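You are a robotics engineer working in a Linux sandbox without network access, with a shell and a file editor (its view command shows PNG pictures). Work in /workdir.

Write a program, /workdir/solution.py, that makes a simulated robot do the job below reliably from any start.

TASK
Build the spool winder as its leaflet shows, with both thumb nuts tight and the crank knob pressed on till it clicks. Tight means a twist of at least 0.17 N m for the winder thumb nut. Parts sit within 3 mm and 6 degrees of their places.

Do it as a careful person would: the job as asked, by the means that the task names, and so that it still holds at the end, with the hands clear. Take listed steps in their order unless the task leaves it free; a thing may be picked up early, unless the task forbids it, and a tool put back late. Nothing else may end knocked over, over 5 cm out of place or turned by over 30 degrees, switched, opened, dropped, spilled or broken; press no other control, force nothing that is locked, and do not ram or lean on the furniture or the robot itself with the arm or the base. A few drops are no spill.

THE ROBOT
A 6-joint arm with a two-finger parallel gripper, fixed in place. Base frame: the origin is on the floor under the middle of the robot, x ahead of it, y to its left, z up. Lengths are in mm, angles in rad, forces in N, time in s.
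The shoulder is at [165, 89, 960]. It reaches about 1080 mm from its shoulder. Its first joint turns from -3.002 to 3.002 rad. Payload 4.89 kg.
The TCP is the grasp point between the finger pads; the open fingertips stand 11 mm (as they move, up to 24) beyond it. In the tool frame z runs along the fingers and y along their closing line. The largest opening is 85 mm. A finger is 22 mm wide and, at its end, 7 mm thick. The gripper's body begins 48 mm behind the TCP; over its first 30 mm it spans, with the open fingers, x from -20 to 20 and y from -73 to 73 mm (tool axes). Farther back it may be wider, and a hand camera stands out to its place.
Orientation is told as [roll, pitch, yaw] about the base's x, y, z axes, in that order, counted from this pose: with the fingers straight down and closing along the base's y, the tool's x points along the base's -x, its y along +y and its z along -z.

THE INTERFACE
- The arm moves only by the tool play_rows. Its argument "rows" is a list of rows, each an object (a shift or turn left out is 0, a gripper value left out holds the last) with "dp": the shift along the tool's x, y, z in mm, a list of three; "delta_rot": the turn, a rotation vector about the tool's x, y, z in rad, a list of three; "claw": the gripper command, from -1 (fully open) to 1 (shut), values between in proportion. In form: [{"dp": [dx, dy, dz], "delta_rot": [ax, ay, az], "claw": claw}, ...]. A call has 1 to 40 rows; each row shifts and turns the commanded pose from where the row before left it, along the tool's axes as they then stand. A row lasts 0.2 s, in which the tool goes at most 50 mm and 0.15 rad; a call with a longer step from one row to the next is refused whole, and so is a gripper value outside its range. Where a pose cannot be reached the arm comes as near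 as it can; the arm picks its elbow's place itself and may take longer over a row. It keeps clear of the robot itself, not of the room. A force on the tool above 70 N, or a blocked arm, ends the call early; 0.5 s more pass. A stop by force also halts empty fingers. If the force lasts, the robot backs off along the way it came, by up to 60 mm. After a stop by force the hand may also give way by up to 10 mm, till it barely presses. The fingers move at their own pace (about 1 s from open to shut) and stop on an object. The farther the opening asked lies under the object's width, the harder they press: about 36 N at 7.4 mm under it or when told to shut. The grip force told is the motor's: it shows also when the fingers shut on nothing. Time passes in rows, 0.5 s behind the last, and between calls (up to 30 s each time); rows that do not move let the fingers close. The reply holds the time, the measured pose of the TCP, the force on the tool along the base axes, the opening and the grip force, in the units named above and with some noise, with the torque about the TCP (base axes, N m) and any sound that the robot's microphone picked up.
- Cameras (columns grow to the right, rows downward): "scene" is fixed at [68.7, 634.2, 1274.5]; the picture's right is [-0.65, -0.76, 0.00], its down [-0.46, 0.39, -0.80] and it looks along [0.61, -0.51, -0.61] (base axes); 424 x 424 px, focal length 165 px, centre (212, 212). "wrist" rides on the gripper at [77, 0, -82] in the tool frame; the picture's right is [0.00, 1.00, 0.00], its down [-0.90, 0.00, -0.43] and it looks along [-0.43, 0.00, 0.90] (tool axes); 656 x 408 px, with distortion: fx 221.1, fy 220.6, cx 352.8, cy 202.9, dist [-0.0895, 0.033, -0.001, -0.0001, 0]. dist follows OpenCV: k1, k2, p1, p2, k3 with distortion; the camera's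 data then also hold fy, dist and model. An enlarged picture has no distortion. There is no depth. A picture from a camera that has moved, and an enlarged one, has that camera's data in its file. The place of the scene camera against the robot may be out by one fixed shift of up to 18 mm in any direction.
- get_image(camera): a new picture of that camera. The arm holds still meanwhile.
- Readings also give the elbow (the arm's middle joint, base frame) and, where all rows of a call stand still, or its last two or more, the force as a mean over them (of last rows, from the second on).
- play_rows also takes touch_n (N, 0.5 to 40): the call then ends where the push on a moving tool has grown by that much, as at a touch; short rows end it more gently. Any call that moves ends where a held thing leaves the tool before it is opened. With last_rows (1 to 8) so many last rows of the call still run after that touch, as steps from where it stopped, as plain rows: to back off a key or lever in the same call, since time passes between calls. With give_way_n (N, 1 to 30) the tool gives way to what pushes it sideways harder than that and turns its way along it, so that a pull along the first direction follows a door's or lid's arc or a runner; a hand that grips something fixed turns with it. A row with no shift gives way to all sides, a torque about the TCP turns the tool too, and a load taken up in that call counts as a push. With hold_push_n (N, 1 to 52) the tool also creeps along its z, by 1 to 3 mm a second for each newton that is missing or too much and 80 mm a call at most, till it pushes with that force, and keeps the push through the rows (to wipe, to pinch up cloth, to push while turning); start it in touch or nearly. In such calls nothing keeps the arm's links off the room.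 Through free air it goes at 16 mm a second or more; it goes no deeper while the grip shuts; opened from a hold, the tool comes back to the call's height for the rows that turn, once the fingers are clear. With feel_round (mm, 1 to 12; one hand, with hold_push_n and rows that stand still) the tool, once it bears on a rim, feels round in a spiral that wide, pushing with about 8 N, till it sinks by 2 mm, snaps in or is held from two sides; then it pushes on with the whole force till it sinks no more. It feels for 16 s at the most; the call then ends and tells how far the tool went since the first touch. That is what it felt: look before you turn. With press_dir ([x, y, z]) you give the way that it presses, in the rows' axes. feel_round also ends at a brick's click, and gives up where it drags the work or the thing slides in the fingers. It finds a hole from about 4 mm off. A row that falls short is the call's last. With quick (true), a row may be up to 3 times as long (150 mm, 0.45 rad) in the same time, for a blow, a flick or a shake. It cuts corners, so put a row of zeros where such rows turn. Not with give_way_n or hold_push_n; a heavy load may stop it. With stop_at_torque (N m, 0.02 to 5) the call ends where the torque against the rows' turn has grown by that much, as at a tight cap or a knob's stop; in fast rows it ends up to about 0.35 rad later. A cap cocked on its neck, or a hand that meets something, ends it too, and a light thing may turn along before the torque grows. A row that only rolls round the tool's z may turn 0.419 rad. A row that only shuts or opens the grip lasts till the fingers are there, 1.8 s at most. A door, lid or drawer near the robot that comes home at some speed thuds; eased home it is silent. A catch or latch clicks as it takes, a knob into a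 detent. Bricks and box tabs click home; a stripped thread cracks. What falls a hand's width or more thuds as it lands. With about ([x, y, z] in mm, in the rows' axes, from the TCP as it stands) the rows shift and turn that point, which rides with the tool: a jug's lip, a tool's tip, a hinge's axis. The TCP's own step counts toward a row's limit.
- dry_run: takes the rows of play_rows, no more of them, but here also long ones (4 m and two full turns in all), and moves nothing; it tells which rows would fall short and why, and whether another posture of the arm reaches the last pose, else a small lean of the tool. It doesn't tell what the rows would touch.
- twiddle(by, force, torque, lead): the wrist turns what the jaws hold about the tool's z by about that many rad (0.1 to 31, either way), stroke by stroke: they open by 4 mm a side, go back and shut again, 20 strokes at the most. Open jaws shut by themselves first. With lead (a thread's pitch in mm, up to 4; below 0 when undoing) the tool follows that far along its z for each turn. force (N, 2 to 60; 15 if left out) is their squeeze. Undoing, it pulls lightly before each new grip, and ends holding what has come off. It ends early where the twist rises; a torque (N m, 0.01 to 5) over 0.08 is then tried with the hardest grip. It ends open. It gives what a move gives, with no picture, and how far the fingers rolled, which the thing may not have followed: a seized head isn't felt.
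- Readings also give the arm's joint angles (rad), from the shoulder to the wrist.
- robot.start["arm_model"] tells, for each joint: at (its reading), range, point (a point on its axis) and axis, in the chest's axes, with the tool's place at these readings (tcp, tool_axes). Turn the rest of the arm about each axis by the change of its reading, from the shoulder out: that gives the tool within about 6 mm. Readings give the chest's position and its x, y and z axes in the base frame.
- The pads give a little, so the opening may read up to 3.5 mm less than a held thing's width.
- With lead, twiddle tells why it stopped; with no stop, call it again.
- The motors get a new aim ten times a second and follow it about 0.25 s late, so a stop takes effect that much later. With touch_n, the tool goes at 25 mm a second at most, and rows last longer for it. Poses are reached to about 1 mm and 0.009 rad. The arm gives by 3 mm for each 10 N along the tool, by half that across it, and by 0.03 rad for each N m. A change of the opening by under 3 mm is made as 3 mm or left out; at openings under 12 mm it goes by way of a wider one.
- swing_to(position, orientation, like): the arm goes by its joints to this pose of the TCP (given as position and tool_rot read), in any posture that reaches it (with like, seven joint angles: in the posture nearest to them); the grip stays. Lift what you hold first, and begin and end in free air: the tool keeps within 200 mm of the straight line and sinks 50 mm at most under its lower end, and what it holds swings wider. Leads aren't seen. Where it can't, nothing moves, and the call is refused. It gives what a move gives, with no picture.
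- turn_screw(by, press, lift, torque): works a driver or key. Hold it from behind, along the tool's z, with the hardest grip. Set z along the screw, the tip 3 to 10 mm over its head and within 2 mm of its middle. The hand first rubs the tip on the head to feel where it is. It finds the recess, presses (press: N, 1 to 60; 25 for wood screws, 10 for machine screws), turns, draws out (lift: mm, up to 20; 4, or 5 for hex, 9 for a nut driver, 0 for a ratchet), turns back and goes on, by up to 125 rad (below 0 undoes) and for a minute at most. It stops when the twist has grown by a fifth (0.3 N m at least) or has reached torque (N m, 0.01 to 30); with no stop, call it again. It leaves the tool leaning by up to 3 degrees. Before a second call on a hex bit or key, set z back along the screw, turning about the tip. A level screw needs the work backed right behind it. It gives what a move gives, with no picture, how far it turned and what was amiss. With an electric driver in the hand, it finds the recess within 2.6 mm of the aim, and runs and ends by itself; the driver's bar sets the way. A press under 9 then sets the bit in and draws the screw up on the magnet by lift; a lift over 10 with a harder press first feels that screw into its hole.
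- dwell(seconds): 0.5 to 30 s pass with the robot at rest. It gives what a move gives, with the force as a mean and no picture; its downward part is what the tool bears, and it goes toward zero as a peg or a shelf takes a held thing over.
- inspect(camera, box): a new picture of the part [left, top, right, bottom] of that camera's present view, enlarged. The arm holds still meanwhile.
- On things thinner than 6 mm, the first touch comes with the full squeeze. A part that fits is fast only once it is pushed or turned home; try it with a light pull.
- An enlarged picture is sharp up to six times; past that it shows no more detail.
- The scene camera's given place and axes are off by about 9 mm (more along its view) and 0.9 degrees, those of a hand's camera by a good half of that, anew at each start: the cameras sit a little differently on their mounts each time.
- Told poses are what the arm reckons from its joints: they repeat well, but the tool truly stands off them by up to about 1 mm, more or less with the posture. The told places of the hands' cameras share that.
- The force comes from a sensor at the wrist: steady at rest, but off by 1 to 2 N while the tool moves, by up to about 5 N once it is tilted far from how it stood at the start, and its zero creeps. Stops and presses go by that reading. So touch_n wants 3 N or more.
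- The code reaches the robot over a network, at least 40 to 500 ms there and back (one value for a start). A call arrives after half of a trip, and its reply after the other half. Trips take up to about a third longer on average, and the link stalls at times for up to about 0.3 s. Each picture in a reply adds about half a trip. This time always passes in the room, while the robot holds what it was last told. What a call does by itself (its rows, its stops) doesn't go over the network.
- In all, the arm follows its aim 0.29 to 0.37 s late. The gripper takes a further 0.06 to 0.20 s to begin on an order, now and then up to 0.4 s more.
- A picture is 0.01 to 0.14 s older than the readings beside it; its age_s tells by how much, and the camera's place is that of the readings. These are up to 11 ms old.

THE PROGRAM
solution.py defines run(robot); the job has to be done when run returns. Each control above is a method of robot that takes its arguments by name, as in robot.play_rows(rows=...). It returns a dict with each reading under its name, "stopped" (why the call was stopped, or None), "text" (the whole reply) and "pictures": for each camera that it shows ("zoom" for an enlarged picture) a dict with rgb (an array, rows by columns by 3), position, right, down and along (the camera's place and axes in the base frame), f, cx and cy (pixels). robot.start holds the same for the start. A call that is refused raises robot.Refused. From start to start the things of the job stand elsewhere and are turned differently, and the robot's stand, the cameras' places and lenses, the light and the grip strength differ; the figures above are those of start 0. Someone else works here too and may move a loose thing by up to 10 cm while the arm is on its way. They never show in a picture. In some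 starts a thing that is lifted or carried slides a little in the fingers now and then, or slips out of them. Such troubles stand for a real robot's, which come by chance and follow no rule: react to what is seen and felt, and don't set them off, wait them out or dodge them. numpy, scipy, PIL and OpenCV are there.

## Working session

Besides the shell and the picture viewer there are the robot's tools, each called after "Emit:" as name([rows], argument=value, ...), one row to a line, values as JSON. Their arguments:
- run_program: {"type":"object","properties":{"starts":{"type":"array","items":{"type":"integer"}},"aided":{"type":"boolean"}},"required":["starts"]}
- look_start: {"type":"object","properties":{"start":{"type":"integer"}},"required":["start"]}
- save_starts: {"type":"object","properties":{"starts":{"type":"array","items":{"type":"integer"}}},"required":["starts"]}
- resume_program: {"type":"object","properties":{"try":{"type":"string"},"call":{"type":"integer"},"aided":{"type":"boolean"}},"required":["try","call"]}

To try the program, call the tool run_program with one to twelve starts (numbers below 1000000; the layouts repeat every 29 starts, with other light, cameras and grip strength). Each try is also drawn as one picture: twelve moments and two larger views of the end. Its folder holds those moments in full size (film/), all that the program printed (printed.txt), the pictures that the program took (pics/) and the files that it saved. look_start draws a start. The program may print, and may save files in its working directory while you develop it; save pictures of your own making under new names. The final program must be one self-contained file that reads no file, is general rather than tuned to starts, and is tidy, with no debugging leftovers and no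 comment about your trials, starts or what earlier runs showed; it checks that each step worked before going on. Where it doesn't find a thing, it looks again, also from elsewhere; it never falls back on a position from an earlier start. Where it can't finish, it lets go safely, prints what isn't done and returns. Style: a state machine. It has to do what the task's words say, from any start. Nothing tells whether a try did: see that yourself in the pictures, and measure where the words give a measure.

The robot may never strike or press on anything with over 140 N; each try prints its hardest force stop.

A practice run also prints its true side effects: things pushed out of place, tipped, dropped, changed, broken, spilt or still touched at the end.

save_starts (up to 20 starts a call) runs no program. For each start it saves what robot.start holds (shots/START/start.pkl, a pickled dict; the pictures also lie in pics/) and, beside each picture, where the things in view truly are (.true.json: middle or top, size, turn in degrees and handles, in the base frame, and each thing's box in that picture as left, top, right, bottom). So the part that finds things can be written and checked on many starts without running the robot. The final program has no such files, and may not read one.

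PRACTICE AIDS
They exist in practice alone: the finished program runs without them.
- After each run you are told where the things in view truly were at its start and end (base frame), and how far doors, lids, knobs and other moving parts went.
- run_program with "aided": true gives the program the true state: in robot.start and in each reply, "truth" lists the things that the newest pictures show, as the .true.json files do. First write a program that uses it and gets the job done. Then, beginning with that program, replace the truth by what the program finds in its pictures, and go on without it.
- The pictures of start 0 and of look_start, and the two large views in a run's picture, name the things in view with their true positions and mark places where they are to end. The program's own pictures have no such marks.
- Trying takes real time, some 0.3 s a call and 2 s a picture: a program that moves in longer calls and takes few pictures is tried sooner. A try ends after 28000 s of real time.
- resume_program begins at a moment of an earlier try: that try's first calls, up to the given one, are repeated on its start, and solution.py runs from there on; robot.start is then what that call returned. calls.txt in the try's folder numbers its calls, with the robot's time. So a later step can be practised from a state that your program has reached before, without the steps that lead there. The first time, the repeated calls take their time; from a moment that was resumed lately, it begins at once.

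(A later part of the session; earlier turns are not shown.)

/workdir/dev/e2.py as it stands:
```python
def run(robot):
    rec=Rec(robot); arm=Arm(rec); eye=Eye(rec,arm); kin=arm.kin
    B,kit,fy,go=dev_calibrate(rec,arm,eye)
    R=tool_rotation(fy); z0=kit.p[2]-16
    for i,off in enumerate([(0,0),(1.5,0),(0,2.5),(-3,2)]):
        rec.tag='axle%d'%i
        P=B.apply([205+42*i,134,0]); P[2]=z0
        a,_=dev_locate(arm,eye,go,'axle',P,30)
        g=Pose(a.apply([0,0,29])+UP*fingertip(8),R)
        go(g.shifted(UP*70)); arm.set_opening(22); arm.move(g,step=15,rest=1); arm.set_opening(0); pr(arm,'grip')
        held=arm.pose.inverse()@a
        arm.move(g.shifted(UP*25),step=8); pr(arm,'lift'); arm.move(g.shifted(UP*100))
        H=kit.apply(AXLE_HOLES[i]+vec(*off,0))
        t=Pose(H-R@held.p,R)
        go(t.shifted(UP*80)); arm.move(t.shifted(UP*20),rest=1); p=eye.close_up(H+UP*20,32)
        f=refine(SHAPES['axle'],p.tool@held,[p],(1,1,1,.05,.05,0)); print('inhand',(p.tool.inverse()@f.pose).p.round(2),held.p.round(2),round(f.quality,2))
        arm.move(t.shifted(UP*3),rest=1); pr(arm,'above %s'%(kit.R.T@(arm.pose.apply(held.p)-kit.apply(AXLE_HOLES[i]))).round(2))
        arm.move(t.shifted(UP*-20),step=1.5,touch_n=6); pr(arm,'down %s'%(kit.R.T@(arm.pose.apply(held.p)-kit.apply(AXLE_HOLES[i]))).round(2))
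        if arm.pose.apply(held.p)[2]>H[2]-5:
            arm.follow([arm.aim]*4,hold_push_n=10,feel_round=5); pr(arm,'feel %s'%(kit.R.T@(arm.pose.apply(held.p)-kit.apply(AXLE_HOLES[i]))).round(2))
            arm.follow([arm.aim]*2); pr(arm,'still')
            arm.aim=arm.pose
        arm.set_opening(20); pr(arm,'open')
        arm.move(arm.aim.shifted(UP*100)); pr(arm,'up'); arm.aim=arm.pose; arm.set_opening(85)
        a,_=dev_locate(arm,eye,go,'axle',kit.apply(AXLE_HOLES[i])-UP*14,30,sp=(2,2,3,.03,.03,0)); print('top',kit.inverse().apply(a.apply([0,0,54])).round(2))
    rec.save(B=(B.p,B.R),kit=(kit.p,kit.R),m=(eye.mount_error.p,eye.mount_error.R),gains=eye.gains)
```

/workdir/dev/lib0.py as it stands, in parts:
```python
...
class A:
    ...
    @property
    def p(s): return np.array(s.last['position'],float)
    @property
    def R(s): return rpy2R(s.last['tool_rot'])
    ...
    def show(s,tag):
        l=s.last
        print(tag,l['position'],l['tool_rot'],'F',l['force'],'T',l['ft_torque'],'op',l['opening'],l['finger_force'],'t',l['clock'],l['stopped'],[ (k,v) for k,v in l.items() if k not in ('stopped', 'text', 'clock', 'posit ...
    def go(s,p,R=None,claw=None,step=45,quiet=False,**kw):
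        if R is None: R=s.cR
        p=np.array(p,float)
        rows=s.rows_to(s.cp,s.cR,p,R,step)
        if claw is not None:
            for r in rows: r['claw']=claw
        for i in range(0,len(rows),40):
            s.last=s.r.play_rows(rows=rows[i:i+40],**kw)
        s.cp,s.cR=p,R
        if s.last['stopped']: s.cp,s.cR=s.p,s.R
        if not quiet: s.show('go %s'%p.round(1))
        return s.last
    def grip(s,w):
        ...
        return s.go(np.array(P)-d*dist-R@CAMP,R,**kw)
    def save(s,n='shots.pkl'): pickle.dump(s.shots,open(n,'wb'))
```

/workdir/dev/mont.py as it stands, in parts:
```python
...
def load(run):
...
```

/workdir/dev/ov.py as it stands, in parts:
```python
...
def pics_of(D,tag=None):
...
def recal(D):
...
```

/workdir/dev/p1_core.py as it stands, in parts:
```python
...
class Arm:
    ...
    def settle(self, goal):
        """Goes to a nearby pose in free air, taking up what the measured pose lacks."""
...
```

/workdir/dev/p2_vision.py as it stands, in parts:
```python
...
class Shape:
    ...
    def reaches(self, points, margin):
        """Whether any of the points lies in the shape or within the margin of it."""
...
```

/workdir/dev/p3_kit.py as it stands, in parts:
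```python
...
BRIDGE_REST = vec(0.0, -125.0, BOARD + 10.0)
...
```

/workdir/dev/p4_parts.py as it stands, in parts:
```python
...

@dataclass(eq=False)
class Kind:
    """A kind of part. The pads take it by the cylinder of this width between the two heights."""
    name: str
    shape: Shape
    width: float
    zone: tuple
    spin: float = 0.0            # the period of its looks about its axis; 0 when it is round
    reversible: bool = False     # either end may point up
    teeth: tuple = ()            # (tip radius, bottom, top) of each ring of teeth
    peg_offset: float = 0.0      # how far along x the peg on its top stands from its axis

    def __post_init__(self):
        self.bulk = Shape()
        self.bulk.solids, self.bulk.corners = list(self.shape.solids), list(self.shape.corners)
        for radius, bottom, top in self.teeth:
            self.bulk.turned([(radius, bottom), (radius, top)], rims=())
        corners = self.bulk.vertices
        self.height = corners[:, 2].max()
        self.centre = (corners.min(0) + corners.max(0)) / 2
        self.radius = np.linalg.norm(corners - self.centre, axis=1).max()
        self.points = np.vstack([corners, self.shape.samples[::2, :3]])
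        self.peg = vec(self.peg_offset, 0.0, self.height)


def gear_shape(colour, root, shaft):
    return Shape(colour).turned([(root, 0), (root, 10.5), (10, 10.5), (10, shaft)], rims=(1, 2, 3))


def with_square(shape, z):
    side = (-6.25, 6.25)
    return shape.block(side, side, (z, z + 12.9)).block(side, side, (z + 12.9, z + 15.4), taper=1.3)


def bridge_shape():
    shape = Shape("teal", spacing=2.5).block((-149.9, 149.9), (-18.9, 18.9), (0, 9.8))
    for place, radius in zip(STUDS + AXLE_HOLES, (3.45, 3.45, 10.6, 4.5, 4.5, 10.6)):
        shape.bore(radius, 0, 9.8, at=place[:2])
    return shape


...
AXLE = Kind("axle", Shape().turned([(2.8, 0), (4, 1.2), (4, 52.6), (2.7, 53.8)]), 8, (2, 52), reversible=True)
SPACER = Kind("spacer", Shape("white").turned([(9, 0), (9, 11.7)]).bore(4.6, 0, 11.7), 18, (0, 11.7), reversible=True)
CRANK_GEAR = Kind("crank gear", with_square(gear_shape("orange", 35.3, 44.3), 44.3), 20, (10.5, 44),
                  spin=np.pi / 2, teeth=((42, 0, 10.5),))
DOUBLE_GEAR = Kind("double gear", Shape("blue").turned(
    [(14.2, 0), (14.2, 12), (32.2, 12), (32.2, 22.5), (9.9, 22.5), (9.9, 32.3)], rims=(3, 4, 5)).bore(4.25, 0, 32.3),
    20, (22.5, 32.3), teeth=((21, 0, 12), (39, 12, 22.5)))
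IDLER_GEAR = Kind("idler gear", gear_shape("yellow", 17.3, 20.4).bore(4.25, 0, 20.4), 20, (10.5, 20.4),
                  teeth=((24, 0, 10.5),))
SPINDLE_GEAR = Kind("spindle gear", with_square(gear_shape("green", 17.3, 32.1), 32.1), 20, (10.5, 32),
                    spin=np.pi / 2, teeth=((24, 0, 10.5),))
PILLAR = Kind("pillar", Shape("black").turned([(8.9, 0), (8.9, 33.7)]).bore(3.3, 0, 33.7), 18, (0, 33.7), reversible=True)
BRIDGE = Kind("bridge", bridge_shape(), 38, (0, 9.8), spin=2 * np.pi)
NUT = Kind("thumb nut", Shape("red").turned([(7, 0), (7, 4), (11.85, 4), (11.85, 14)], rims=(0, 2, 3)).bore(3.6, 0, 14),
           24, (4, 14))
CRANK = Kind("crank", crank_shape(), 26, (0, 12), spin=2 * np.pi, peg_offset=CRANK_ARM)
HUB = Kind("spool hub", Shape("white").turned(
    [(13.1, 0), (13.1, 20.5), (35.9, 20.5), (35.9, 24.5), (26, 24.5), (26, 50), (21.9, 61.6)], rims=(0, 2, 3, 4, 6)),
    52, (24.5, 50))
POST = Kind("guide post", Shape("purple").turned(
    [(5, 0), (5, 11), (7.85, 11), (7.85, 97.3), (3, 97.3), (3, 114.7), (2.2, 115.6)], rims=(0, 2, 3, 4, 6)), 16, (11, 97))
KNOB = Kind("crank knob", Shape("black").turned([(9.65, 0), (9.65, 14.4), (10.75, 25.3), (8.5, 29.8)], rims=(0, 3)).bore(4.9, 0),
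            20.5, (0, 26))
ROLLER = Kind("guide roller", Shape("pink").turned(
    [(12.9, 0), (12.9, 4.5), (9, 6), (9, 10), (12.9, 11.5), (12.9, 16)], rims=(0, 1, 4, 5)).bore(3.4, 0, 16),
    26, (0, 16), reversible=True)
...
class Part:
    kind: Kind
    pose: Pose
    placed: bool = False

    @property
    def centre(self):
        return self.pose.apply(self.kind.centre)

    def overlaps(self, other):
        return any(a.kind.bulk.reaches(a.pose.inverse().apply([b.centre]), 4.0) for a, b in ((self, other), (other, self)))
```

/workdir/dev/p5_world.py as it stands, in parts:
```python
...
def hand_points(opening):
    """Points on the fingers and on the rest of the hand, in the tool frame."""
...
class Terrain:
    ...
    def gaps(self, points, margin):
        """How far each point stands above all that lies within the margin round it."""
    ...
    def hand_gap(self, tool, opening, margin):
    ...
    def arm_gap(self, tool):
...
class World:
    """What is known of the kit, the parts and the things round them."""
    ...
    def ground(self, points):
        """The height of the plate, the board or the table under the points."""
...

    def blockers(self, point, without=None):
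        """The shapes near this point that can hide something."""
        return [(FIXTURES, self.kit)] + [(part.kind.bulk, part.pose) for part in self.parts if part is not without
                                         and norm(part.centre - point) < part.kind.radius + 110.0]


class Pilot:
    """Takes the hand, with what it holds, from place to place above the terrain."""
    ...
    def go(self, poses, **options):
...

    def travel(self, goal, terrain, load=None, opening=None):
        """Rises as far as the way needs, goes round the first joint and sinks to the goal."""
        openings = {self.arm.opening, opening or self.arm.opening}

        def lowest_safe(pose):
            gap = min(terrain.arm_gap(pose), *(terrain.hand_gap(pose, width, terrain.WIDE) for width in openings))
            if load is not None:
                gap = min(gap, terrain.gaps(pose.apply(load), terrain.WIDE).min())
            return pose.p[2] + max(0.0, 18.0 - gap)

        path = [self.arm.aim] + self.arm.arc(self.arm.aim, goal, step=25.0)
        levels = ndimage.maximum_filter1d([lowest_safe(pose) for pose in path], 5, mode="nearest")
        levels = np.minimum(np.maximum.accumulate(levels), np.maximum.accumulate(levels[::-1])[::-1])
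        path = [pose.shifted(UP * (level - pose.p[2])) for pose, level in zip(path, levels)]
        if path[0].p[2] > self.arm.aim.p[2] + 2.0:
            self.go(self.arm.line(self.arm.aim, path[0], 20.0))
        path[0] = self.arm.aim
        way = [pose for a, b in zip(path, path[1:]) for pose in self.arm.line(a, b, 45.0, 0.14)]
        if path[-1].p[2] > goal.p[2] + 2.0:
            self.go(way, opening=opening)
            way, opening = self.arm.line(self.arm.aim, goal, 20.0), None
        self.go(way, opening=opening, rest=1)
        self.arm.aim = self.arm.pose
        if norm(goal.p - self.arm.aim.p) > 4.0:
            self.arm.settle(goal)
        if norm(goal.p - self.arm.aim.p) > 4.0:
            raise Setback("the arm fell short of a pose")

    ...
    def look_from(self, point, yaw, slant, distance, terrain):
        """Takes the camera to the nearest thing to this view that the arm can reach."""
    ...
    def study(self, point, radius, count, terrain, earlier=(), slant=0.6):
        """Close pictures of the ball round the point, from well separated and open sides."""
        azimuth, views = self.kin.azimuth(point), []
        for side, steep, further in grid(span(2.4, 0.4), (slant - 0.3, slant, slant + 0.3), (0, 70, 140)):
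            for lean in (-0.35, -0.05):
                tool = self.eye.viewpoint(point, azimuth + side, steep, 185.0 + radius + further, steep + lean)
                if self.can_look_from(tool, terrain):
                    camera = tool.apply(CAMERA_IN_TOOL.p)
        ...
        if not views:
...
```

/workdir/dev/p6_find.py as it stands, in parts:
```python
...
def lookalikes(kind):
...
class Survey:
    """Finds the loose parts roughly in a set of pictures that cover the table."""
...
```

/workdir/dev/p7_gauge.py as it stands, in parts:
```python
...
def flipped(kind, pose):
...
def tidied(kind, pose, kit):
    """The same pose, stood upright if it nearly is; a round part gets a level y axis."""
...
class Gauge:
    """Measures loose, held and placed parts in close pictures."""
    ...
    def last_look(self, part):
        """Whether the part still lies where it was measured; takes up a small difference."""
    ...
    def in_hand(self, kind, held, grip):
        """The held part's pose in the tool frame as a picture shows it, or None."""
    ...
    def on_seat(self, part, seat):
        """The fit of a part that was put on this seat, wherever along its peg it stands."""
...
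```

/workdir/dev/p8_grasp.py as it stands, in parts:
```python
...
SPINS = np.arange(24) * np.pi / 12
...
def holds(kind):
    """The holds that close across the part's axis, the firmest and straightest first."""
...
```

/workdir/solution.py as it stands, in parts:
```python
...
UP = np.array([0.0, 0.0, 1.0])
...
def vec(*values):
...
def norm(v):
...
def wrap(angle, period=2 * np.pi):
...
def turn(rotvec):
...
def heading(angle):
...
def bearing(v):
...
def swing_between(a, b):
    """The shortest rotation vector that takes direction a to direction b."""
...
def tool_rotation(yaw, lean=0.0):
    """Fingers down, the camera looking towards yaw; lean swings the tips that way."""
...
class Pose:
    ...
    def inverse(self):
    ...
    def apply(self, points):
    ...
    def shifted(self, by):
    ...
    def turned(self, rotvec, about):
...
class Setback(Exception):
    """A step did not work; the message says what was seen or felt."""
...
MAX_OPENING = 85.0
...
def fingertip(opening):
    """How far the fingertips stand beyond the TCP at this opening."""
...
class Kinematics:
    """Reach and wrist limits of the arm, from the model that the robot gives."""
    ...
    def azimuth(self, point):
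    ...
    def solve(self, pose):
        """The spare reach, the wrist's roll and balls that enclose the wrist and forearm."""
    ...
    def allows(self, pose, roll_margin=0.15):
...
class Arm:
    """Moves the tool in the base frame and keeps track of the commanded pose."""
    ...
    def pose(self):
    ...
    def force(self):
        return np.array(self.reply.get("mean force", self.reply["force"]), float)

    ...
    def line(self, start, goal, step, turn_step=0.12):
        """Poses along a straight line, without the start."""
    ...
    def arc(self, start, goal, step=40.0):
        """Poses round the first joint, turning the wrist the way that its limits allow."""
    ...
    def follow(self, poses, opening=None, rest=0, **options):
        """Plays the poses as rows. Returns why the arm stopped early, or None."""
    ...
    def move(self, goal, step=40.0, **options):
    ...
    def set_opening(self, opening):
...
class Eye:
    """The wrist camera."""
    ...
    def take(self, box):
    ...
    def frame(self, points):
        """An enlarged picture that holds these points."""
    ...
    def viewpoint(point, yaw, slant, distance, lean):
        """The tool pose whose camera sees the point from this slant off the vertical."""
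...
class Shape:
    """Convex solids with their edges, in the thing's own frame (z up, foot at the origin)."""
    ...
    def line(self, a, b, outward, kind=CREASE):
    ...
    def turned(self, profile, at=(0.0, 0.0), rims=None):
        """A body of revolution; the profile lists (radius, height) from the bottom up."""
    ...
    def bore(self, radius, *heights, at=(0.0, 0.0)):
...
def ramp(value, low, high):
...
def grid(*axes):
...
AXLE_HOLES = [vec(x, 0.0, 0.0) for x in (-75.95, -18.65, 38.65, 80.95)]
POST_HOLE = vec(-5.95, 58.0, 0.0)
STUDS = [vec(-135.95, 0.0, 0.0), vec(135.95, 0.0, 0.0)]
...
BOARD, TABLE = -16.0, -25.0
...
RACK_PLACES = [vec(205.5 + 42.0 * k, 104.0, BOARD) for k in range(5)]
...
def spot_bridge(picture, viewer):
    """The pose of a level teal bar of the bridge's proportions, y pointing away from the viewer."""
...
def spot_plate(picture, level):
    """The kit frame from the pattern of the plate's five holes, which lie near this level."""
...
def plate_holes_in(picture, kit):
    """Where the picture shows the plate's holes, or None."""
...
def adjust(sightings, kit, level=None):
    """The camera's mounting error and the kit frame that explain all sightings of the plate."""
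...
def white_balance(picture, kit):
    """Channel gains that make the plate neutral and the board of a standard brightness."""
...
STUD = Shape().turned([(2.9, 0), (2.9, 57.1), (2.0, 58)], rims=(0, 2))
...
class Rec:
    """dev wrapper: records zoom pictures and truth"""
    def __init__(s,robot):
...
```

```bash
cd /workdir && python3 - <<'EOF'
def sub(path, old, new, count=1):
    s=open(path).read(); assert old in s, (path, old); open(path,'w').write(s.replace(old,new,count))
s=open('dev/p8_grasp.py').read()
s=s[:s.index('@dataclass\nclass Stance')]+'''@dataclass
class Stance:
    """Where the tool stands, how wide its fingers open there, and how far short of the seat it lets go."""
    cost: float
    tool: Pose
    opening: float
    drop: float


@dataclass
class Plan:
    cost: float
    pick: Stance
    place: Stance
    held: Pose
    grip: np.ndarray


class Planner:
    """Finds a hold with which the hand has room both to take a part and to put it in its place."""

    ROOM = ((0.0, 12.0, 4), (0.15, 9.0, 2), (0.45, 6.0, 1), (0.9, 4.0, 0))    # cost, spare opening, margin

    def __init__(self, world, part):
        self.kin, self.part, self.kind = world.kin, part, part.kind
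        self.terrain = world.terrain(without=part)

    def posture_cost(self, tool):
        """The cost of the arm's posture, or None where the pose is out of reach or too flat."""
        lean, sideways = np.pi - tool.tilt, abs(tool.R[2, 1])
        if lean > 1.15 or sideways > 0.5 or not all(self.kin.allows(tool.shifted(UP * rise)) for rise in (0.0, 70.0)):
            return None
        spare, roll, _ = self.kin.solve(tool)
        return 0.02 * roll ** 2 + 0.3 * lean ** 2 + 2.0 * sideways ** 2 + 0.3 * ramp(spare, 30.0, 0.0)

    def clears_part(self, tool, held):
        """Whether the fingers pass the part itself when they come straight down to this hold."""
        points = held.inverse().apply(np.vstack(hand_points(round(self.kind.width + 3))))
        points = points[np.linalg.norm(points - self.kind.centre, axis=1) < self.kind.radius + 25.0]
        up = (tool @ held).R[2]
        return not any(self.kind.bulk.reaches(points + rise * up, 1.2) for rise in (0.0, 8.0, 20.0))

    def stance(self, tool, cost, drops):
        for drop in drops:
            raised = tool.shifted(UP * drop)

            def fits(spare, margin):
                return all(self.terrain.hand_gap(raised, self.kind.width + extra, margin) > 1.5 for extra in (0.0, spare))

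            if fits(*self.ROOM[-1][1:]) and self.kin.allows(raised) and self.terrain.arm_gap(raised) > 5.0:
                room, spare = next((room, spare) for room, spare, margin in self.ROOM if fits(spare, margin))
                return Stance(cost + room + 0.06 * drop, tool, self.kind.width + spare, drop)
        return None

    def stances(self, poses, hold, postures, drops=(0.0,)):
        """The stances with room for this hold at each spin of the poses, the best first."""
        back = hold.held.inverse()
        if hold.slant not in postures:
            spun = [(k, pose.spun(spin)) for pose in poses for k, spin in enumerate(SPINS)]
            postures[hold.slant] = [(k, pose, self.posture_cost(pose @ back)) for k, pose in spun]
        found = [(k, self.stance(pose @ back, cost, drops)) for k, pose, cost in postures[hold.slant] if cost is not None]
        return sorted((item for item in found if item[1]), key=lambda item: item[1].cost)

    def plan(self, seats, period, drops=(0.0,), straight=False):
        """The best plan that takes the part to one of the seats, or to one spun by a multiple of period."""
        ends = [self.part.pose] + [flipped(self.kind, self.part.pose)] * (self.kind.reversible and self.part.pose.tilt > 1.0)
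        stride, best, at_pick, at_place = max(1, round(period / SPINS[1])), None, {}, {}
        for hold in holds(self.kind):
            limit = best.cost if best else np.inf
            if hold.cost >= limit:
                break
            if straight and (hold.slant or abs(hold.grip[0]) > 0.1):
                continue
            if hold.slant in at_place and all(cost is None for _, _, cost in at_place[hold.slant]):
                continue
            places = None
            for k, pick in self.stances(ends, hold, at_pick):
                held = hold.held.spun(-SPINS[k])
                if hold.cost + pick.cost >= limit or not self.clears_part(pick.tool, held):
                    continue
                places = self.stances(seats, hold, at_place, drops) if places is None else places
                place = next((place for j, place in places if (j - k) % stride == 0), None)
                if place and hold.cost + pick.cost + place.cost < limit:
                    limit = hold.cost + pick.cost + place.cost
                    best = Plan(limit, pick, place, held, hold.grip)
                if not places:
                    break
        return best
'''
open('dev/p8_grasp.py','w').write(s)
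EOF
cat > dev/p9_hand.py <<'EOF'


# ----------------------------------------------------------------------------- handling the parts

class Hand:
    """Picks a part up, carries it and fits it."""

    def __init__(self, gauge):
        self.gauge, self.pilot, self.arm, self.world = gauge, gauge.pilot, gauge.arm, gauge.world
        self.part = self.held = self.plan = self.goal = None

    @property
    def holding(self):
        return self.part is not None and -5.0 < self.arm.opening - self.part.kind.width < 2.5

    @property
    def gap(self):
        """How far the held part stands above its goal."""
        return (self.arm.pose @ self.held).p[2] - self.goal.p[2]

    def check_grip(self):
        if not self.holding:
            raise Setback("the fingers read %.0f mm: they do not hold the %s" % (self.arm.opening, self.part.kind.name))

    def pick(self, part, plan):
        arm, kind, tool = self.arm, part.kind, plan.pick.tool
        part.pose = tool @ plan.held
        terrain = self.world.terrain()
        rise = max(12.0 - terrain.hand_gap(tool, plan.pick.opening, terrain.ROOMY),
                   12.0 + part.pose.apply(kind.points)[:, 2].max() - tool.apply(hand_points(round(plan.pick.opening))[0])[:, 2].min())
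        self.pilot.travel(tool.shifted(UP * rise), terrain, opening=plan.pick.opening, floor=True)
        if not self.gauge.last_look(part):
            raise Setback("the %s is no longer where it was measured" % kind.name)
        tool = part.pose @ plan.held.inverse()
        arm.settle(tool.shifted(UP * rise))
        if arm.move(tool, step=4.0, touch_n=6.0, rest=1) and arm.pose.p[2] > tool.p[2] + 1.5:
            raise Setback("the fingers met something %.0f mm above the grip" % (arm.pose.p[2] - tool.p[2]))
        self.part, self.plan = part, plan
        arm.set_opening(0.0)
        SHOW(arm, "grip")
        self.check_grip()
        self.held = self.centred(arm.pose.inverse() @ part.pose)
        self.pilot.go(arm.line(arm.aim, arm.aim.shifted(UP * 18.0), 6.0))
        self.check_grip()

    def centred(self, held):
        """The pose that the closing pads give the part: its axis midway between them."""
        point = held.p + held.axis * ((self.plan.grip - held.p) @ held.axis)
        held = held.turned(swing_between(held.axis, held.axis * vec(1, 0, 1)), point).shifted(vec(0.0, -point[1], 0.0))
        if self.part.kind is BRIDGE:
            held = held.spun(-wrap(np.arctan2(-held.R[1, 0], held.R[1, 1]), np.pi))
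        return held

    def carry(self, height):
        """Brings the part to this height over its goal, allowing for what it has slid in the fingers."""
        kind = self.part.kind
        self.goal = self.plan.place.tool @ self.plan.held
        over = self.goal.shifted(UP * (height + 12.0))
        self.pilot.travel(over @ self.held.inverse(), self.world.terrain(self.part), load=self.held.apply(kind.points))
        self.check_grip()
        held = self.gauge.in_hand(kind, self.held, self.plan.grip)
        if held is None:
            raise Setback("the %s is not seen in the fingers as it was taken" % kind.name)
        self.held = held
        self.aim(height)

    def aim(self, height):
        self.arm.settle(self.goal.shifted(UP * height) @ self.held.inverse())
        self.check_grip()
        LOG("aim", (self.world.kit.R.T @ ((self.arm.pose @ self.held).p - self.goal.p)).round(2))

    def lower(self, gap, force, step=1.5):
        """Goes down till the part stands at this gap or bears with this force."""
        self.arm.move(self.arm.aim.shifted(UP * (gap - self.gap)), step=step, touch_n=force)
        SHOW(self.arm, "lower gap %.1f" % self.gap)
        self.check_grip()

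    def feel_round(self):
        self.arm.follow([self.arm.aim] * 4, hold_push_n=9.0, feel_round=4.0, press_dir=(self.arm.aim.R.T @ -UP).tolist())
        self.arm.aim = self.arm.pose
        SHOW(self.arm, "feel gap %.1f" % self.gap)
        self.check_grip()

    def twist(self, angle, rise=0.0):
        """Turns the held part about its own axis, with its goal."""
        centre = (self.arm.pose @ self.held).p
        self.goal = self.goal.spun(angle)
        if rise:
            self.pilot.go([self.arm.aim.shifted(UP * rise)])
        self.pilot.go(self.arm.line(self.arm.aim, self.arm.aim.turned(UP * angle, centre), 10.0, 0.08))

    def slide_home(self, travel):
        """Lowers the part over its peg or into its hole, feeling for the way in where it bears on the rim."""
        end = self.plan.place.drop - (0.0 if self.plan.place.drop else 1.5)
        self.lower(end, 6.0)
        if self.gap > travel - 2.5:
            self.feel_round()
            if self.gap > travel - 2.5:
                raise Setback("the %s does not find its way in" % self.part.kind.name)
            if self.gap > end + 2.5:
                self.lower(end, 6.0)

    def fit_loose(self, travel):
        self.slide_home(travel)
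        if self.gap > self.plan.place.drop + 1.5:
            self.lower(self.plan.place.drop - 4.0, 12.0, step=1.0)

    def fit_gear(self, travel):
        self.slide_home(travel)
        for angle in (0.1, 0.1, -0.3, -0.1):
            if self.gap < self.plan.place.drop + 1.5:
                break
            self.twist(angle, rise=3.0)
            self.lower(self.plan.place.drop - 1.5, 6.0)

    def fit_pin(self, travel):
        self.slide_home(travel)
        self.lower(-10.0, 20.0, step=0.7)

    def fit_crank(self, travel):
        self.fit_loose(travel)

    def fit_hub(self, travel):
        self.lower(-1.5, 5.0)
        for _ in range(7):
            if self.gap < travel - 4.0:
                break
            self.twist(0.26, rise=4.0 + travel - self.gap)
            self.lower(-1.5, 5.0)
        if self.gap > 1.5:
            self.lower(-4.0, 12.0, step=1.0)

    def fit_knob(self, travel):
        self.lower(-8.0, 6.0, step=1.0)
        self.lower(-12.0, 30.0, step=0.7)

    def fit_nut(self, travel):
        self.lower(-1.5, 4.0, step=1.0)
        for _ in range(5):
            self.arm.reply = self.arm.robot.twiddle(by=31.0, force=15.0, torque=0.25, lead=1.0)
            self.arm.aim = self.arm.pose
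            SHOW(self.arm, "twiddle gap %.1f" % self.gap)
            if self.arm.reply["stopped"]:
                break

    def set_down(self):
        self.lower(-4.0, 4.0)

    def release(self):
        part = self.part
        part.pose = (self.arm.pose @ self.held).shifted(-UP * min(self.gap, self.plan.place.drop))
        self.arm.set_opening(self.plan.place.opening)
        self.part = None
        self.pilot.go(self.arm.line(self.arm.aim, self.arm.aim.shifted(UP * 15.0), 5.0))
EOF
cat > dev/pa_job.py <<'EOF'


# ----------------------------------------------------------------------------- the job

@dataclass(eq=False)
class Fixture:
    """A hole's mouth or a stud's top on the base plate."""
    shape: Shape
    place: np.ndarray


@dataclass(eq=False)
class Step:
    """One part of the leaflet: what it goes on, its foot's height over the plate, and how it is fitted."""
    kind: Kind
    supports: list
    level: float
    fit: object
    part: Part = None


def leaflet():
    studs = [Fixture(STUD, place + UP * 58.0) for place in STUDS]
    axles = [Step(AXLE, [Fixture(Shape().bore(4.05, 0.0), hole)], -11.6, Hand.fit_pin) for hole in AXLE_HOLES]
    spacers = [Step(SPACER, [axle], 0.0, Hand.fit_loose) for axle in axles[2:]]
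    gears = [Step(kind, [axle], level, Hand.fit_gear) for kind, axle, level in zip(
        (CRANK_GEAR, DOUBLE_GEAR, IDLER_GEAR, SPINDLE_GEAR), axles, (0.0, 0.0, 11.9, 11.9))]
    pillars = [Step(PILLAR, [stud], 0.0, Hand.fit_loose) for stud in studs]
    bridge = Step(BRIDGE, studs, 33.9, Hand.fit_loose)
    nuts = [Step(NUT, [stud], 43.9, Hand.fit_nut) for stud in studs]
    crank = Step(CRANK, [gears[0]], 44.3, Hand.fit_crank)
    hub = Step(HUB, [gears[3]], 44.3, Hand.fit_hub)
    post = Step(POST, [Fixture(Shape().bore(5.05, 0.0), POST_HOLE)], -11.0, Hand.fit_pin)
    knob = Step(KNOB, [crank], 56.0, Hand.fit_knob)
    roller = Step(ROLLER, [post], 86.3, Hand.fit_loose)
    return [*axles, *spacers, *gears, *pillars, bridge, *nuts, crank, hub, post, knob, roller]


class State(Enum):
    FIND_KIT = auto()
    CALIBRATE = auto()
    SURVEY = auto()
    TOUCH_PLATE = auto()
    NEXT_STEP = auto()
    SIGHT = auto()
    LOCATE = auto()
    PLAN = auto()
    PICK = auto()
    FIT = auto()
    SET_DOWN = auto()
    CHECK = auto()
    RECOVER = auto()
    LEAVE = auto()
    DONE = auto()


class Builder:
    """The state machine. Each state is the method of its name and returns the next state."""

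    def __init__(self, robot):
        self.robot, self.arm = robot, Arm(robot)
        self.eye, self.kin = Eye(robot, self.arm), self.arm.kin
        self.world = World(self.kin, None)
        self.pilot = Pilot(self.arm, self.eye, self.world)
        self.gauge = Gauge(self.pilot)
        self.hand = Hand(self.gauge)
        self.steps, self.sightings, self.doubted = leaflet(), [], []
        self.step = self.part = self.seat = self.travel = self.grasp = None
        self.surveys, self.parking, self.level_known = 0, False, False

    def run(self):
        state = State.FIND_KIT
        while state is not State.DONE:
            TAG(state, self)
            try:
                state = getattr(self, state.name.lower())()
            except (Setback, self.robot.Refused) as trouble:
                print("Setback while in %s: %s" % (state.name, trouble))
                state = State.RECOVER

    @property
    def away(self):
        return bearing(self.world.kit.R[:, 1])

    def find_kit(self):
        arm, eye, origin = self.arm, self.eye, self.kin.origin
        first, level = self.kin.azimuth(arm.pose.p), max(arm.pose.p[2], origin[2] + 150.0)
        self.pilot.go(arm.line(arm.aim, arm.aim.shifted(UP * (level - arm.aim.p[2])), 40.0))
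        for side in (0.0, 0.7, -0.7, 1.3, -1.3):
            tool = Pose(origin * vec(1, 1, 0) + heading(first + side) * 470.0 + UP * level, tool_rotation(first + side, -0.15))
            self.pilot.go(arm.arc(arm.aim, tool), opening=MAX_OPENING, rest=1)
            bridge = spot_bridge(eye.take([0, 0, *eye.size]), origin)
            if bridge is None:
                continue
            self.pilot.go(arm.arc(arm.aim, eye.viewpoint(bridge.apply([0, 80, 0]), bearing(bridge.R[:, 1]), 0.25, 400.0, 0.1)), rest=1)
            picture = eye.frame(bridge.apply(grid((-220, 220), (-50, 230), [0])))
            self.world.kit = spot_plate(picture, bridge.p[2])
            if self.world.kit is not None:
                eye.gains = white_balance(picture, self.world.kit)
                return State.CALIBRATE
        raise Setback("the winder's base is not in sight")

    def calibrate(self):
        """Finds the camera's mounting error and the kit frame from many views of the plate's holes."""
        kit, terrain, self.sightings = self.world.kit, self.world.terrain(), []
        for x, y, side, slant, distance in ((-170, 20, 0.0, 0.1, 400), (170, 20, 0.0, 0.1, 400), (0, 130, 0.0, 0.1, 400),
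                                            (0, 20, 0.0, 0.7, 280), (0, 20, -1.4, 0.3, 210), (0, 20, 0.0, 0.35, 200),
                                            (0, 20, 1.4, 0.3, 210)):
            self.pilot.look_from(kit.apply([x, y, 0]), self.away + side, slant, distance, terrain)
            picture = self.eye.frame(kit.apply(grid((-100, 100), (-22, 75), [0])))
            pixels = plate_holes_in(picture, kit)
            if pixels is not None:
                self.sightings.append((picture, pixels))
        if len(self.sightings) < 5:
            raise Setback("the plate's holes show in only %d views" % len(self.sightings))
        self.eye.mount_error, self.world.kit, misfit = adjust(self.sightings, kit)
        LOG("cal", len(self.sightings), self.eye.mount_error.p.round(2), self.world.kit.p.round(2), round(misfit, 3))
        if misfit > 0.6:
            raise Setback("the views of the plate disagree by %.1f mm" % misfit)
        kit = self.world.kit
        self.world.parts = [Part(kind, Pose(kit.apply(place), kit.R)) for kind, place in (
            *((AXLE, place) for place in RACK_PLACES[:4]), (POST, RACK_PLACES[4] + UP * 3.0), (BRIDGE, BRIDGE_REST))]
        return State.SURVEY

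    def survey(self):
        kit, terrain, pictures = self.world.kit, self.world.terrain(), []
        shift = 25.0 * heading(2.4 * self.surveys) * bool(self.surveys)
        self.surveys += 1
        for column, x in enumerate((-345, -115, 115, 345)):
            for y in (-140, 30, 200)[::1 if column % 2 else -1]:
                middle = vec(x, y, BOARD) + shift
                self.pilot.look_from(kit.apply(middle), self.away, 0.1, 400.0, terrain)
                pictures.append(self.eye.frame(kit.apply(middle + grid((-175, 175), (-122, 122), [0]))))
        Survey(self.world, pictures).run(self.doubted)
        LOG("survey", len(self.world.parts))
        return State.NEXT_STEP if self.level_known else State.TOUCH_PLATE

    def touch_plate(self):
        """Takes the plate's height from a light touch of the fingertips on a bare part of it."""
        arm, kit, terrain, opening = self.arm, self.world.kit, self.world.terrain(), 20.0
        tools = [Pose(kit.apply([x, 28.0, fingertip(opening)]), tool_rotation(self.away)) for x in (10, 60, -50, 100, -100)]
        tool = next((tool for tool in tools if terrain.hand_gap(tool, opening, terrain.ROOMY) > -1.0), None)
        if tool is None:
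            raise Setback("no bare place on the plate")
        self.pilot.travel(tool.shifted(UP * 8.0), terrain, opening=opening, floor=True)
        touched = arm.move(tool.shifted(UP * -6.0), step=1.5, touch_n=4.0)
        level = arm.pose.p[2] - fingertip(opening)
        self.pilot.go(arm.line(arm.aim, tool.shifted(UP * 20.0), 10.0))
        if not touched or abs(level - kit.p[2]) > 4.0:
            raise Setback("the plate is not felt where it is seen")
        self.eye.mount_error, self.world.kit, misfit = adjust(self.sightings, kit, level)
        LOG("cal", self.eye.mount_error.p.round(2), self.world.kit.p.round(2), round(misfit, 3))
        for part in self.world.parts:
            part.pose = part.pose.shifted(self.world.kit.p - kit.p)
        self.level_known = True
        return State.NEXT_STEP

    def next_step(self):
        self.step = next((step for step in self.steps if step.part is None), None)
        return State.SIGHT if self.step else State.LEAVE

    def sight(self):
        """Measures the peg, pegs or hole that the step's part goes on, and from them its seat."""
        kit, step, tops = self.world.kit, self.step, []
        yaw = bearing(kit.R[:, 0])
        for support in step.supports:
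            if isinstance(support, Fixture):
                tops.append(self.gauge.sight(support.shape, Pose(kit.apply(support.place), kit.R), np.zeros(3)).p)
            else:
                part = support.part
                part.pose = self.gauge.sight(part.kind.shape, part.pose, part.kind.peg, part)
                tops.append(part.pose.apply(part.kind.peg))
        if step.kind is BRIDGE:
            yaw = bearing(tops[1] - tops[0])
        elif step.kind is CRANK:
            yaw += wrap(bearing(step.supports[0].part.pose.R[:, 0]) - yaw, np.pi / 2)
        top = np.mean(tops, axis=0)
        self.seat = Pose(vec(*top[:2], kit.p[2] + step.level), turn(UP * yaw))
        self.travel = top[2] - self.seat.p[2]
        return State.LOCATE

    def locate(self):
        kind = self.step.kind
        loose = [part for part in self.world.parts if not part.placed and part.kind in lookalikes(kind)
                 and (part.kind is kind or not part.measured)]
        if not loose:
            return State.SURVEY
        part = min(loose, key=lambda part: (part.kind is not kind, norm(part.centre - self.seat.p)))
        if not self.gauge.locate(part, lookalikes(kind)):
            self.world.parts.remove(part)
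            self.doubted.append(part)
            raise Setback("no %s is seen where one was taken to be" % kind.name)
        part.measured, self.part = True, part
        return State.PLAN if part.kind is kind else State.LOCATE

    def plan(self):
        kind, planner = self.step.kind, Planner(self.world, self.part)
        period = kind.spin if kind in (CRANK_GEAR, CRANK, BRIDGE) else 0.0
        drops = [drop for drop in (0.0, 4.0, 9.0, 15.0) if drop < self.travel - 8.0] if kind in (SPACER, PILLAR, ROLLER) else (0.0,)
        self.grasp = planner.plan([self.seat], period, drops, straight=kind is NUT)
        self.parking = self.grasp is None
        if self.parking:
            for spot in self.world.free_spots(self.part, self.seat.p)[:3]:
                self.grasp = self.grasp or planner.plan([Pose(spot, self.seat.R)], 0.0)
        if self.grasp is None:
            raise Setback("the hand has no room to take the %s" % kind.name)
        LOG("plan", kind.name, "cost %.2f" % self.grasp.cost, "slant %.0f" % np.degrees(np.pi - self.grasp.held.tilt),
            "open", self.grasp.pick.opening, self.grasp.place.opening, "drop", self.grasp.place.drop, "park" * self.parking)
        return State.PICK

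    def pick(self):
        self.hand.pick(self.part, self.grasp)
        return State.SET_DOWN if self.parking else State.FIT

    def fit(self):
        self.hand.carry(self.travel + 4.0)
        self.step.fit(self.hand, self.travel)
        self.hand.release()
        return State.CHECK

    def set_down(self):
        self.hand.carry(6.0)
        self.hand.set_down()
        self.hand.release()
        return State.LOCATE

    def check(self):
        part = self.part
        fit = self.gauge.on_seat(part, self.hand.goal)
        miss = fit.pose.p - self.seat.p
        if fit.quality < 0.25 or norm(miss[:2]) > 2.5 or abs(miss[2]) > 1.8 or fit.pose.tilt > 0.08:
            raise Setback("the %s is not seen on its seat" % part.kind.name)
        part.pose, part.placed, self.step.part = fit.pose, True, part
        return State.NEXT_STEP

    def recover(self):
        return State.LEAVE

    def leave(self):
        self.arm.aim = self.arm.pose
        self.arm.set_opening(min(self.arm.opening + 10.0, MAX_OPENING))
        self.arm.move(self.arm.aim.shifted(UP * 100.0))
        undone = [step.kind.name for step in self.steps if step.part is None]
        print("Not done: " + ", ".join(undone) if undone else "The spool winder is built.")
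        return State.DONE


def run(robot):
    Builder(robot).run()
EOF
python3 - <<'EOF'
def sub(path, old, new, count=1):
    s=open(path).read(); assert old in s, (path, old); open(path,'w').write(s.replace(old,new,count))
sub('/workdir/dev/p4_parts.py','''    placed: bool = False
''','''    placed: bool = False
    measured: bool = False
''')
sub('/workdir/dev/p5_world.py','''    def travel(self, goal, terrain, load=None, opening=None):
        """Rises as far as the way needs, goes round the first joint and sinks to the goal."""
''','''    def travel(self, goal, terrain, load=None, opening=None, floor=False):
        """Rises as far as the way needs, goes round the first joint and sinks to the goal."""
''')
sub('/workdir/dev/p5_world.py','''    def blockers(self, point, without=None):''','''    def free_spots(self, part, near):
        """Places on the board where the part can stand with room round it, the handiest first."""
        terrain = self.terrain(part)
        spots = self.kit.apply(grid(np.arange(-370, 380, 10), np.arange(-175, 120, 10), [BOARD]))
        ring = np.array([heading(a) for a in np.arange(12) * np.pi / 6])
        radius = np.linalg.norm(part.kind.points[:, :2], axis=1).max()
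        points = spots[:, None] + np.vstack([ring * (radius + 20.0), ring * radius / 2])
        flat = terrain.gaps(points.reshape(-1, 3), terrain.WIDE).reshape(len(spots), -1).min(1) > -1.0
        under = (spots[:, None] + ring * (radius + 8.0)).reshape(-1, 3)
        inside = self.ground(under).reshape(len(spots), -1).min(1) > spots[:, 2] - 1.0
        chosen = []
        for spot in sorted(spots[flat & inside], key=lambda spot: norm(spot - near) + 0.5 * norm(spot - part.centre)):
            if self.kin.solve(Pose(spot + UP * 40.0, tool_rotation(self.kin.azimuth(spot))))[0] > 40.0 and all(
                    norm(spot - other) > 50.0 for other in chosen):
                chosen.append(spot)
            if len(chosen) == 4:
                break
        return chosen

    def blockers(self, point, without=None):''')
EOF
cat > dev/devlib.py <<'EOF'


import pickle, time, traceback
VERBOSE = True
_log = open('log.txt', 'w')
def LOG(*a):
    print(*a, file=_log, flush=True)
_KNOWN = ('clock','position','tool_rot','force','ft_torque','opening','finger_force','joint angles','elbow',"joints allow a turn about the tool's z of",'chest position','chest axes','mean force')
def SHOW(arm, tag):
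    l = arm.reply
    ex = [x for x in l['text'].split('\n') if x.split(':')[0] not in _KNOWN and not x.startswith('truth')]
    LOG('  ', tag, 'F', np.round(arm.force, 1), 'T', l['ft_torque'], 'op', l['opening'], 't', l['clock'], ' | '.join(ex)[:400])
def TAG(state, b):
    rec = b.robot; k = b.steps.index(b.step) if b.step else -1
    rec.tag = '%d:%s' % (k, state.name)
    if state.name in ('SIGHT', 'RECOVER', 'SURVEY', 'LEAVE'):
        LOG('==', rec.tag, b.step.kind.name if b.step else '', 'call', rec.n, 'clock', b.arm.reply['clock'], 'real %.0f' % (time.time() - rec.t0))
    rec.states.append((rec.tag, rec.n, [(p.kind.name, p.pose.p, p.pose.R, p.placed) for p in b.world.parts]))
class Rec:
    """dev wrapper: records zoom pictures and truth"""
    def __init__(s, robot):
        s.r = robot; s.start = robot.start; s.Refused = robot.Refused; s.shots = []; s.tag = ''; s.truth = {}; s.note(robot.start); s.op = 85; s.n = 0
        s.t0 = time.time(); s.states = []; s.calls = []; s.peak = (0, '')
    def note(s, r):
        for t in r.get('truth') or []:
            s.truth[(t['name'], tuple(t['centre']))] = t
    def __getattr__(s, n):
        f = getattr(s.r, n)
        def g(**kw):
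            r = f(**kw); s.note(r); s.n += 1
            if 'opening' in r: s.op = r['opening']
            if n == 'inspect':
                d = dict(r['pictures']['zoom']); d['rgb'] = cv2.imencode('.jpg', d['rgb'], [1, 95])[1]
                s.shots.append(dict(tag=s.tag, pic=d, op=s.op, truth=r.get('truth'), call=s.n))
            else:
                s.calls.append((s.n, s.tag, n, {k: v for k, v in kw.items() if k != 'rows'}, len(kw.get('rows', ())), r['text'][:1500]))
                ex = [x for x in r['text'].split('\n') if x.split(':')[0] not in _KNOWN and not x.startswith('truth')]
                if ex and not kw.get('touch_n') and n == 'play_rows' and not kw.get('hold_push_n'): LOG('   !! call', s.n, s.tag, ' | '.join(ex)[:300])
            return r
        return g
    def save(s, **kw):
        pickle.dump(dict(shots=s.shots, truth=list(s.truth.values()), states=s.states, calls=s.calls, **kw), open('shots.pkl', 'wb'))
def run(robot):
    rec = Rec(robot); b = Builder(rec)
    import builtins
    def both(*a): builtins.print(*a); LOG(*a)
    globals()['print'] = both
    try:
        PATCH(b) if 'PATCH' in globals() else None
        b.run()
    except Exception:
        print(traceback.format_exc()[-1500:])
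    kit = b.world.kit
    print('calls', rec.n, 'pics', len(rec.shots), 'clock', b.arm.reply['clock'], 'real %.0f' % (time.time() - rec.t0))
    rec.save(kit=kit and (kit.p, kit.R), m=(b.eye.mount_error.p, b.eye.mount_error.R), gains=b.eye.gains)
EOF
cat > dev/mk.sh <<'EOF'
#!/bin/bash
# usage: mk.sh [patch.py]   (dev build)
cd /workdir; cat dev/p[0-9a-z]_*.py dev/devlib.py $1 > solution.py; python3 -m py_compile solution.py && echo built
EOF
sed -i "s#p\[0-9\]_#p[0-9a-z]_#" dev/ov.py; cat >> dev/ov.py <<'EOF'
def LOG(*a): print(*a)
EOF
rm dev/e1.py dev/e2.py dev/g1.py dev/g2.py dev/g3.py dev/ba0.py dev/col.py dev/lib0.py; dev/mk.sh
cat > /tmp/t.py <<'EOF'
exec(open('/workdir/dev/ov.py').read())
D=recal(load('runs/012_start0')); kit=Pose(*D['kit']); P=pics_of(D,'tile')
st=pickle.load(open('shots/0/start.pkl','rb')); kin=Kinematics(st)
w=World(kin,kit); w.parts=[Part(AXLE,Pose(kit.apply(p),kit.R)) for p in RACK_PLACES[:4]]+[Part(POST,Pose(kit.apply(RACK_PLACES[4]+UP*3),kit.R)),Part(BRIDGE,Pose(kit.apply([0,-125,-6]),kit.R))]
Survey(w,P).run()
for s in leaflet():
    k=s.kind; part=[p for p in w.parts if p.kind is k and not p.placed][0]; part.pose=tidied(k,part.pose,kit)
    tops=[kit.apply(u.place) if isinstance(u,Fixture) else u.part.pose.apply(u.kind.peg) for u in s.supports]
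    seat=Pose(vec(*np.mean(tops,0)[:2],kit.p[2]+s.level),kit.R); t0=time.time()
    pl=Planner(w,part).plan([seat],k.spin if k in (CRANK_GEAR,CRANK,BRIDGE) else 0,straight=k is NUT)
    print(k.name,len(holds(k)),'%.1fs'%(time.time()-t0),pl and ('%.2f'%pl.cost,round(np.degrees(np.pi-pl.held.tilt)),pl.pick.opening,pl.place.opening,pl.held.inverse().apply(UP*fingertip(k.width)).round(1)))
    part.pose=seat; part.placed=True; s.part=part
print(kit.inverse().apply(w.free_spots(part,kit.p)).round())
EOF
OMP_NUM_THREADS=1 python3 /tmp/t.py
```

```text
built
axle 1670 0.2s ('0.53', 0, 20.0, 20.0, array([ 0. ,  0. , 29.7]))
axle 1670 0.1s ('0.53', 0, 20.0, 20.0, array([ 0. ,  0. , 29.7]))
axle 1670 0.1s ('0.53', 0, 20.0, 20.0, array([ 0. ,  0. , 29.7]))
axle 1670 0.1s ('0.53', 0, 20.0, 20.0, array([ 0. ,  0. , 29.7]))
spacer 673 2.0s ('1.87', 30, 30.0, 30.0, array([-6.9,  4. ,  9.7]))
spacer 673 1.4s ('1.87', 30, 30.0, 30.0, array([-8. ,  0. ,  9.7]))
crank gear 1689 0.2s ('0.53', 0, 32.0, 32.0, array([ 0. ,  0. , 22.7]))
double gear 563 0.4s ('0.81', 0, 32.0, 32.0, array([ 0. ,  0. , 24.2]))
idler gear 563 0.4s ('0.80', 0, 32.0, 32.0, array([ 0. ,  0. , 12.2]))
spindle gear 1259 0.2s ('0.53', 0, 32.0, 32.0, array([ 0. ,  0. , 12.2]))
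pillar 1689 0.5s ('0.69', 10, 30.0, 30.0, array([ 2.8,  2.8, 14.4]))
pillar 1689 0.2s ('0.53', 0, 30.0, 30.0, array([ 0. ,  0. , 12.4]))
bridge 563 0.1s ('0.68', 0, 50.0, 50.0, array([ 0. ,  0. , -2.3]))
thumb nut 567 0.1s ('0.65', 0, 36.0, 36.0, array([0. , 0. , 1.7]))
thumb nut 567 0.1s ('0.65', 0, 36.0, 36.0, array([0. , 0. , 2.7]))
crank 683 0.1s ('0.71', 0, 38.0, 38.0, array([0. , 0. , 1.7]))
spool hub 1489 0.2s ('0.52', 0, 64.0, 64.0, array([ 0. ,  0. , 29.2]))
guide post 1670 0.1s ('0.52', 0, 28.0, 28.0, array([ 0. ,  0. , 75.7]))
crank knob 1524 0.2s None
guide roller 923 0.1s ('0.61', 0, 38.0, 38.0, array([0. , 0. , 2.7]))
[[   0. -105.  -16.]
 [  40. -135.  -16.]
 [ -40. -145.  -16.]
 [  10. -175.  -16.]]
```

```bash
cd /workdir && cat > /tmp/t2.py <<'EOF'
src=open('/tmp/t.py').read().replace("    part.pose=seat;","""    if k in (SPACER,KNOB,PILLAR):
        P_=Planner(w,part); print('  at',kit.inverse().apply(part.centre).round(1),np.degrees(part.pose.tilt).round(),norm((part.centre-kin.origin)[:2]).round())
        seen=set()
        for h in holds(k):
            if round(h.slant,2) in seen: continue
            seen.add(round(h.slant,2)); a={};b={}
            A=P_.stances([part.pose],h,a); B=P_.stances([seat],h,b)
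            print('   ',round(np.degrees(h.slant)),'%.2f'%h.cost,len(A),sum(c is not None for *_,c in a[h.slant]),len(B),sum(c is not None for *_,c in b[h.slant]),A and P_.clears_part(A[0][1].tool,h.held.spun(-SPINS[A[0][0]])))
            if k is not KNOB and len(seen)>2: break
    part.pose=seat;""").replace("    print(k.name,len","    0 and print(k.name,len")
exec(src)
EOF
OMP_NUM_THREADS=1 python3 /tmp/t2.py
```

```text
Traceback (most recent call last):
  File "/tmp/t2.py", line 11, in <module>
    exec(src)
    ~~~~^^^^^
  File "<string>", line 13, in <module>
AttributeError: 'float' object has no attribute 'round'
```

```bash
cd /workdir && sed -i 's/norm((part.centre-kin.origin)\[:2\]).round()/round(norm((part.centre-kin.origin)[:2]))/' /tmp/t2.py && OMP_NUM_THREADS=1 python3 /tmp/t2.py
```

```text
  at [ 317.  -191.4  -10.2] 0.0 641
    0 0.61 0 23 0 23 []
    -10 0.73 0 23 0 23 []
    10 0.73 0 22 0 22 []
  at [177.2  27.  -10.5] 0.0 672
    0 0.61 0 22 0 22 []
    -10 0.73 0 22 0 23 []
    10 0.73 0 22 0 22 []
  at [365.  206.   -8.2] 0.0 930
    0 0.52 0 0 8 22 []
    -10 0.64 6 6 2 23 True
    10 0.64 6 8 2 22 True
  at [298.5  -2.    0.9] 0.0 735
    0 0.52 22 22 7 22 True
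    -10 0.64 23 23 2 22 True
    10 0.64 22 22 2 22 True
  at [288.6 179.9 -14.3] 88.0 861
    0 0.52 0 0 22 22 []
    -10 0.64 0 0 22 22 []
    10 0.64 0 0 22 22 []
    -20 0.82 0 0 22 22 []
    20 0.82 0 0 22 22 []
    -30 1.06 0 0 19 22 []
    30 1.06 0 0 17 22 []
    -40 1.36 0 0 1 22 []
    40 1.36 0 0 1 20 []
    -50 1.72 0 0 11 22 []
    50 1.72 0 0 13 20 []
    -60 2.14 0 1 0 20 []
    60 2.14 0 1 0 18 []
    -70 2.63 0 2 0 0 []
    70 2.63 0 2 0 0 []
[[   0. -105.  -16.]
 [  40. -135.  -16.]
 [ -40. -145.  -16.]
 [  10. -175.  -16.]]
```

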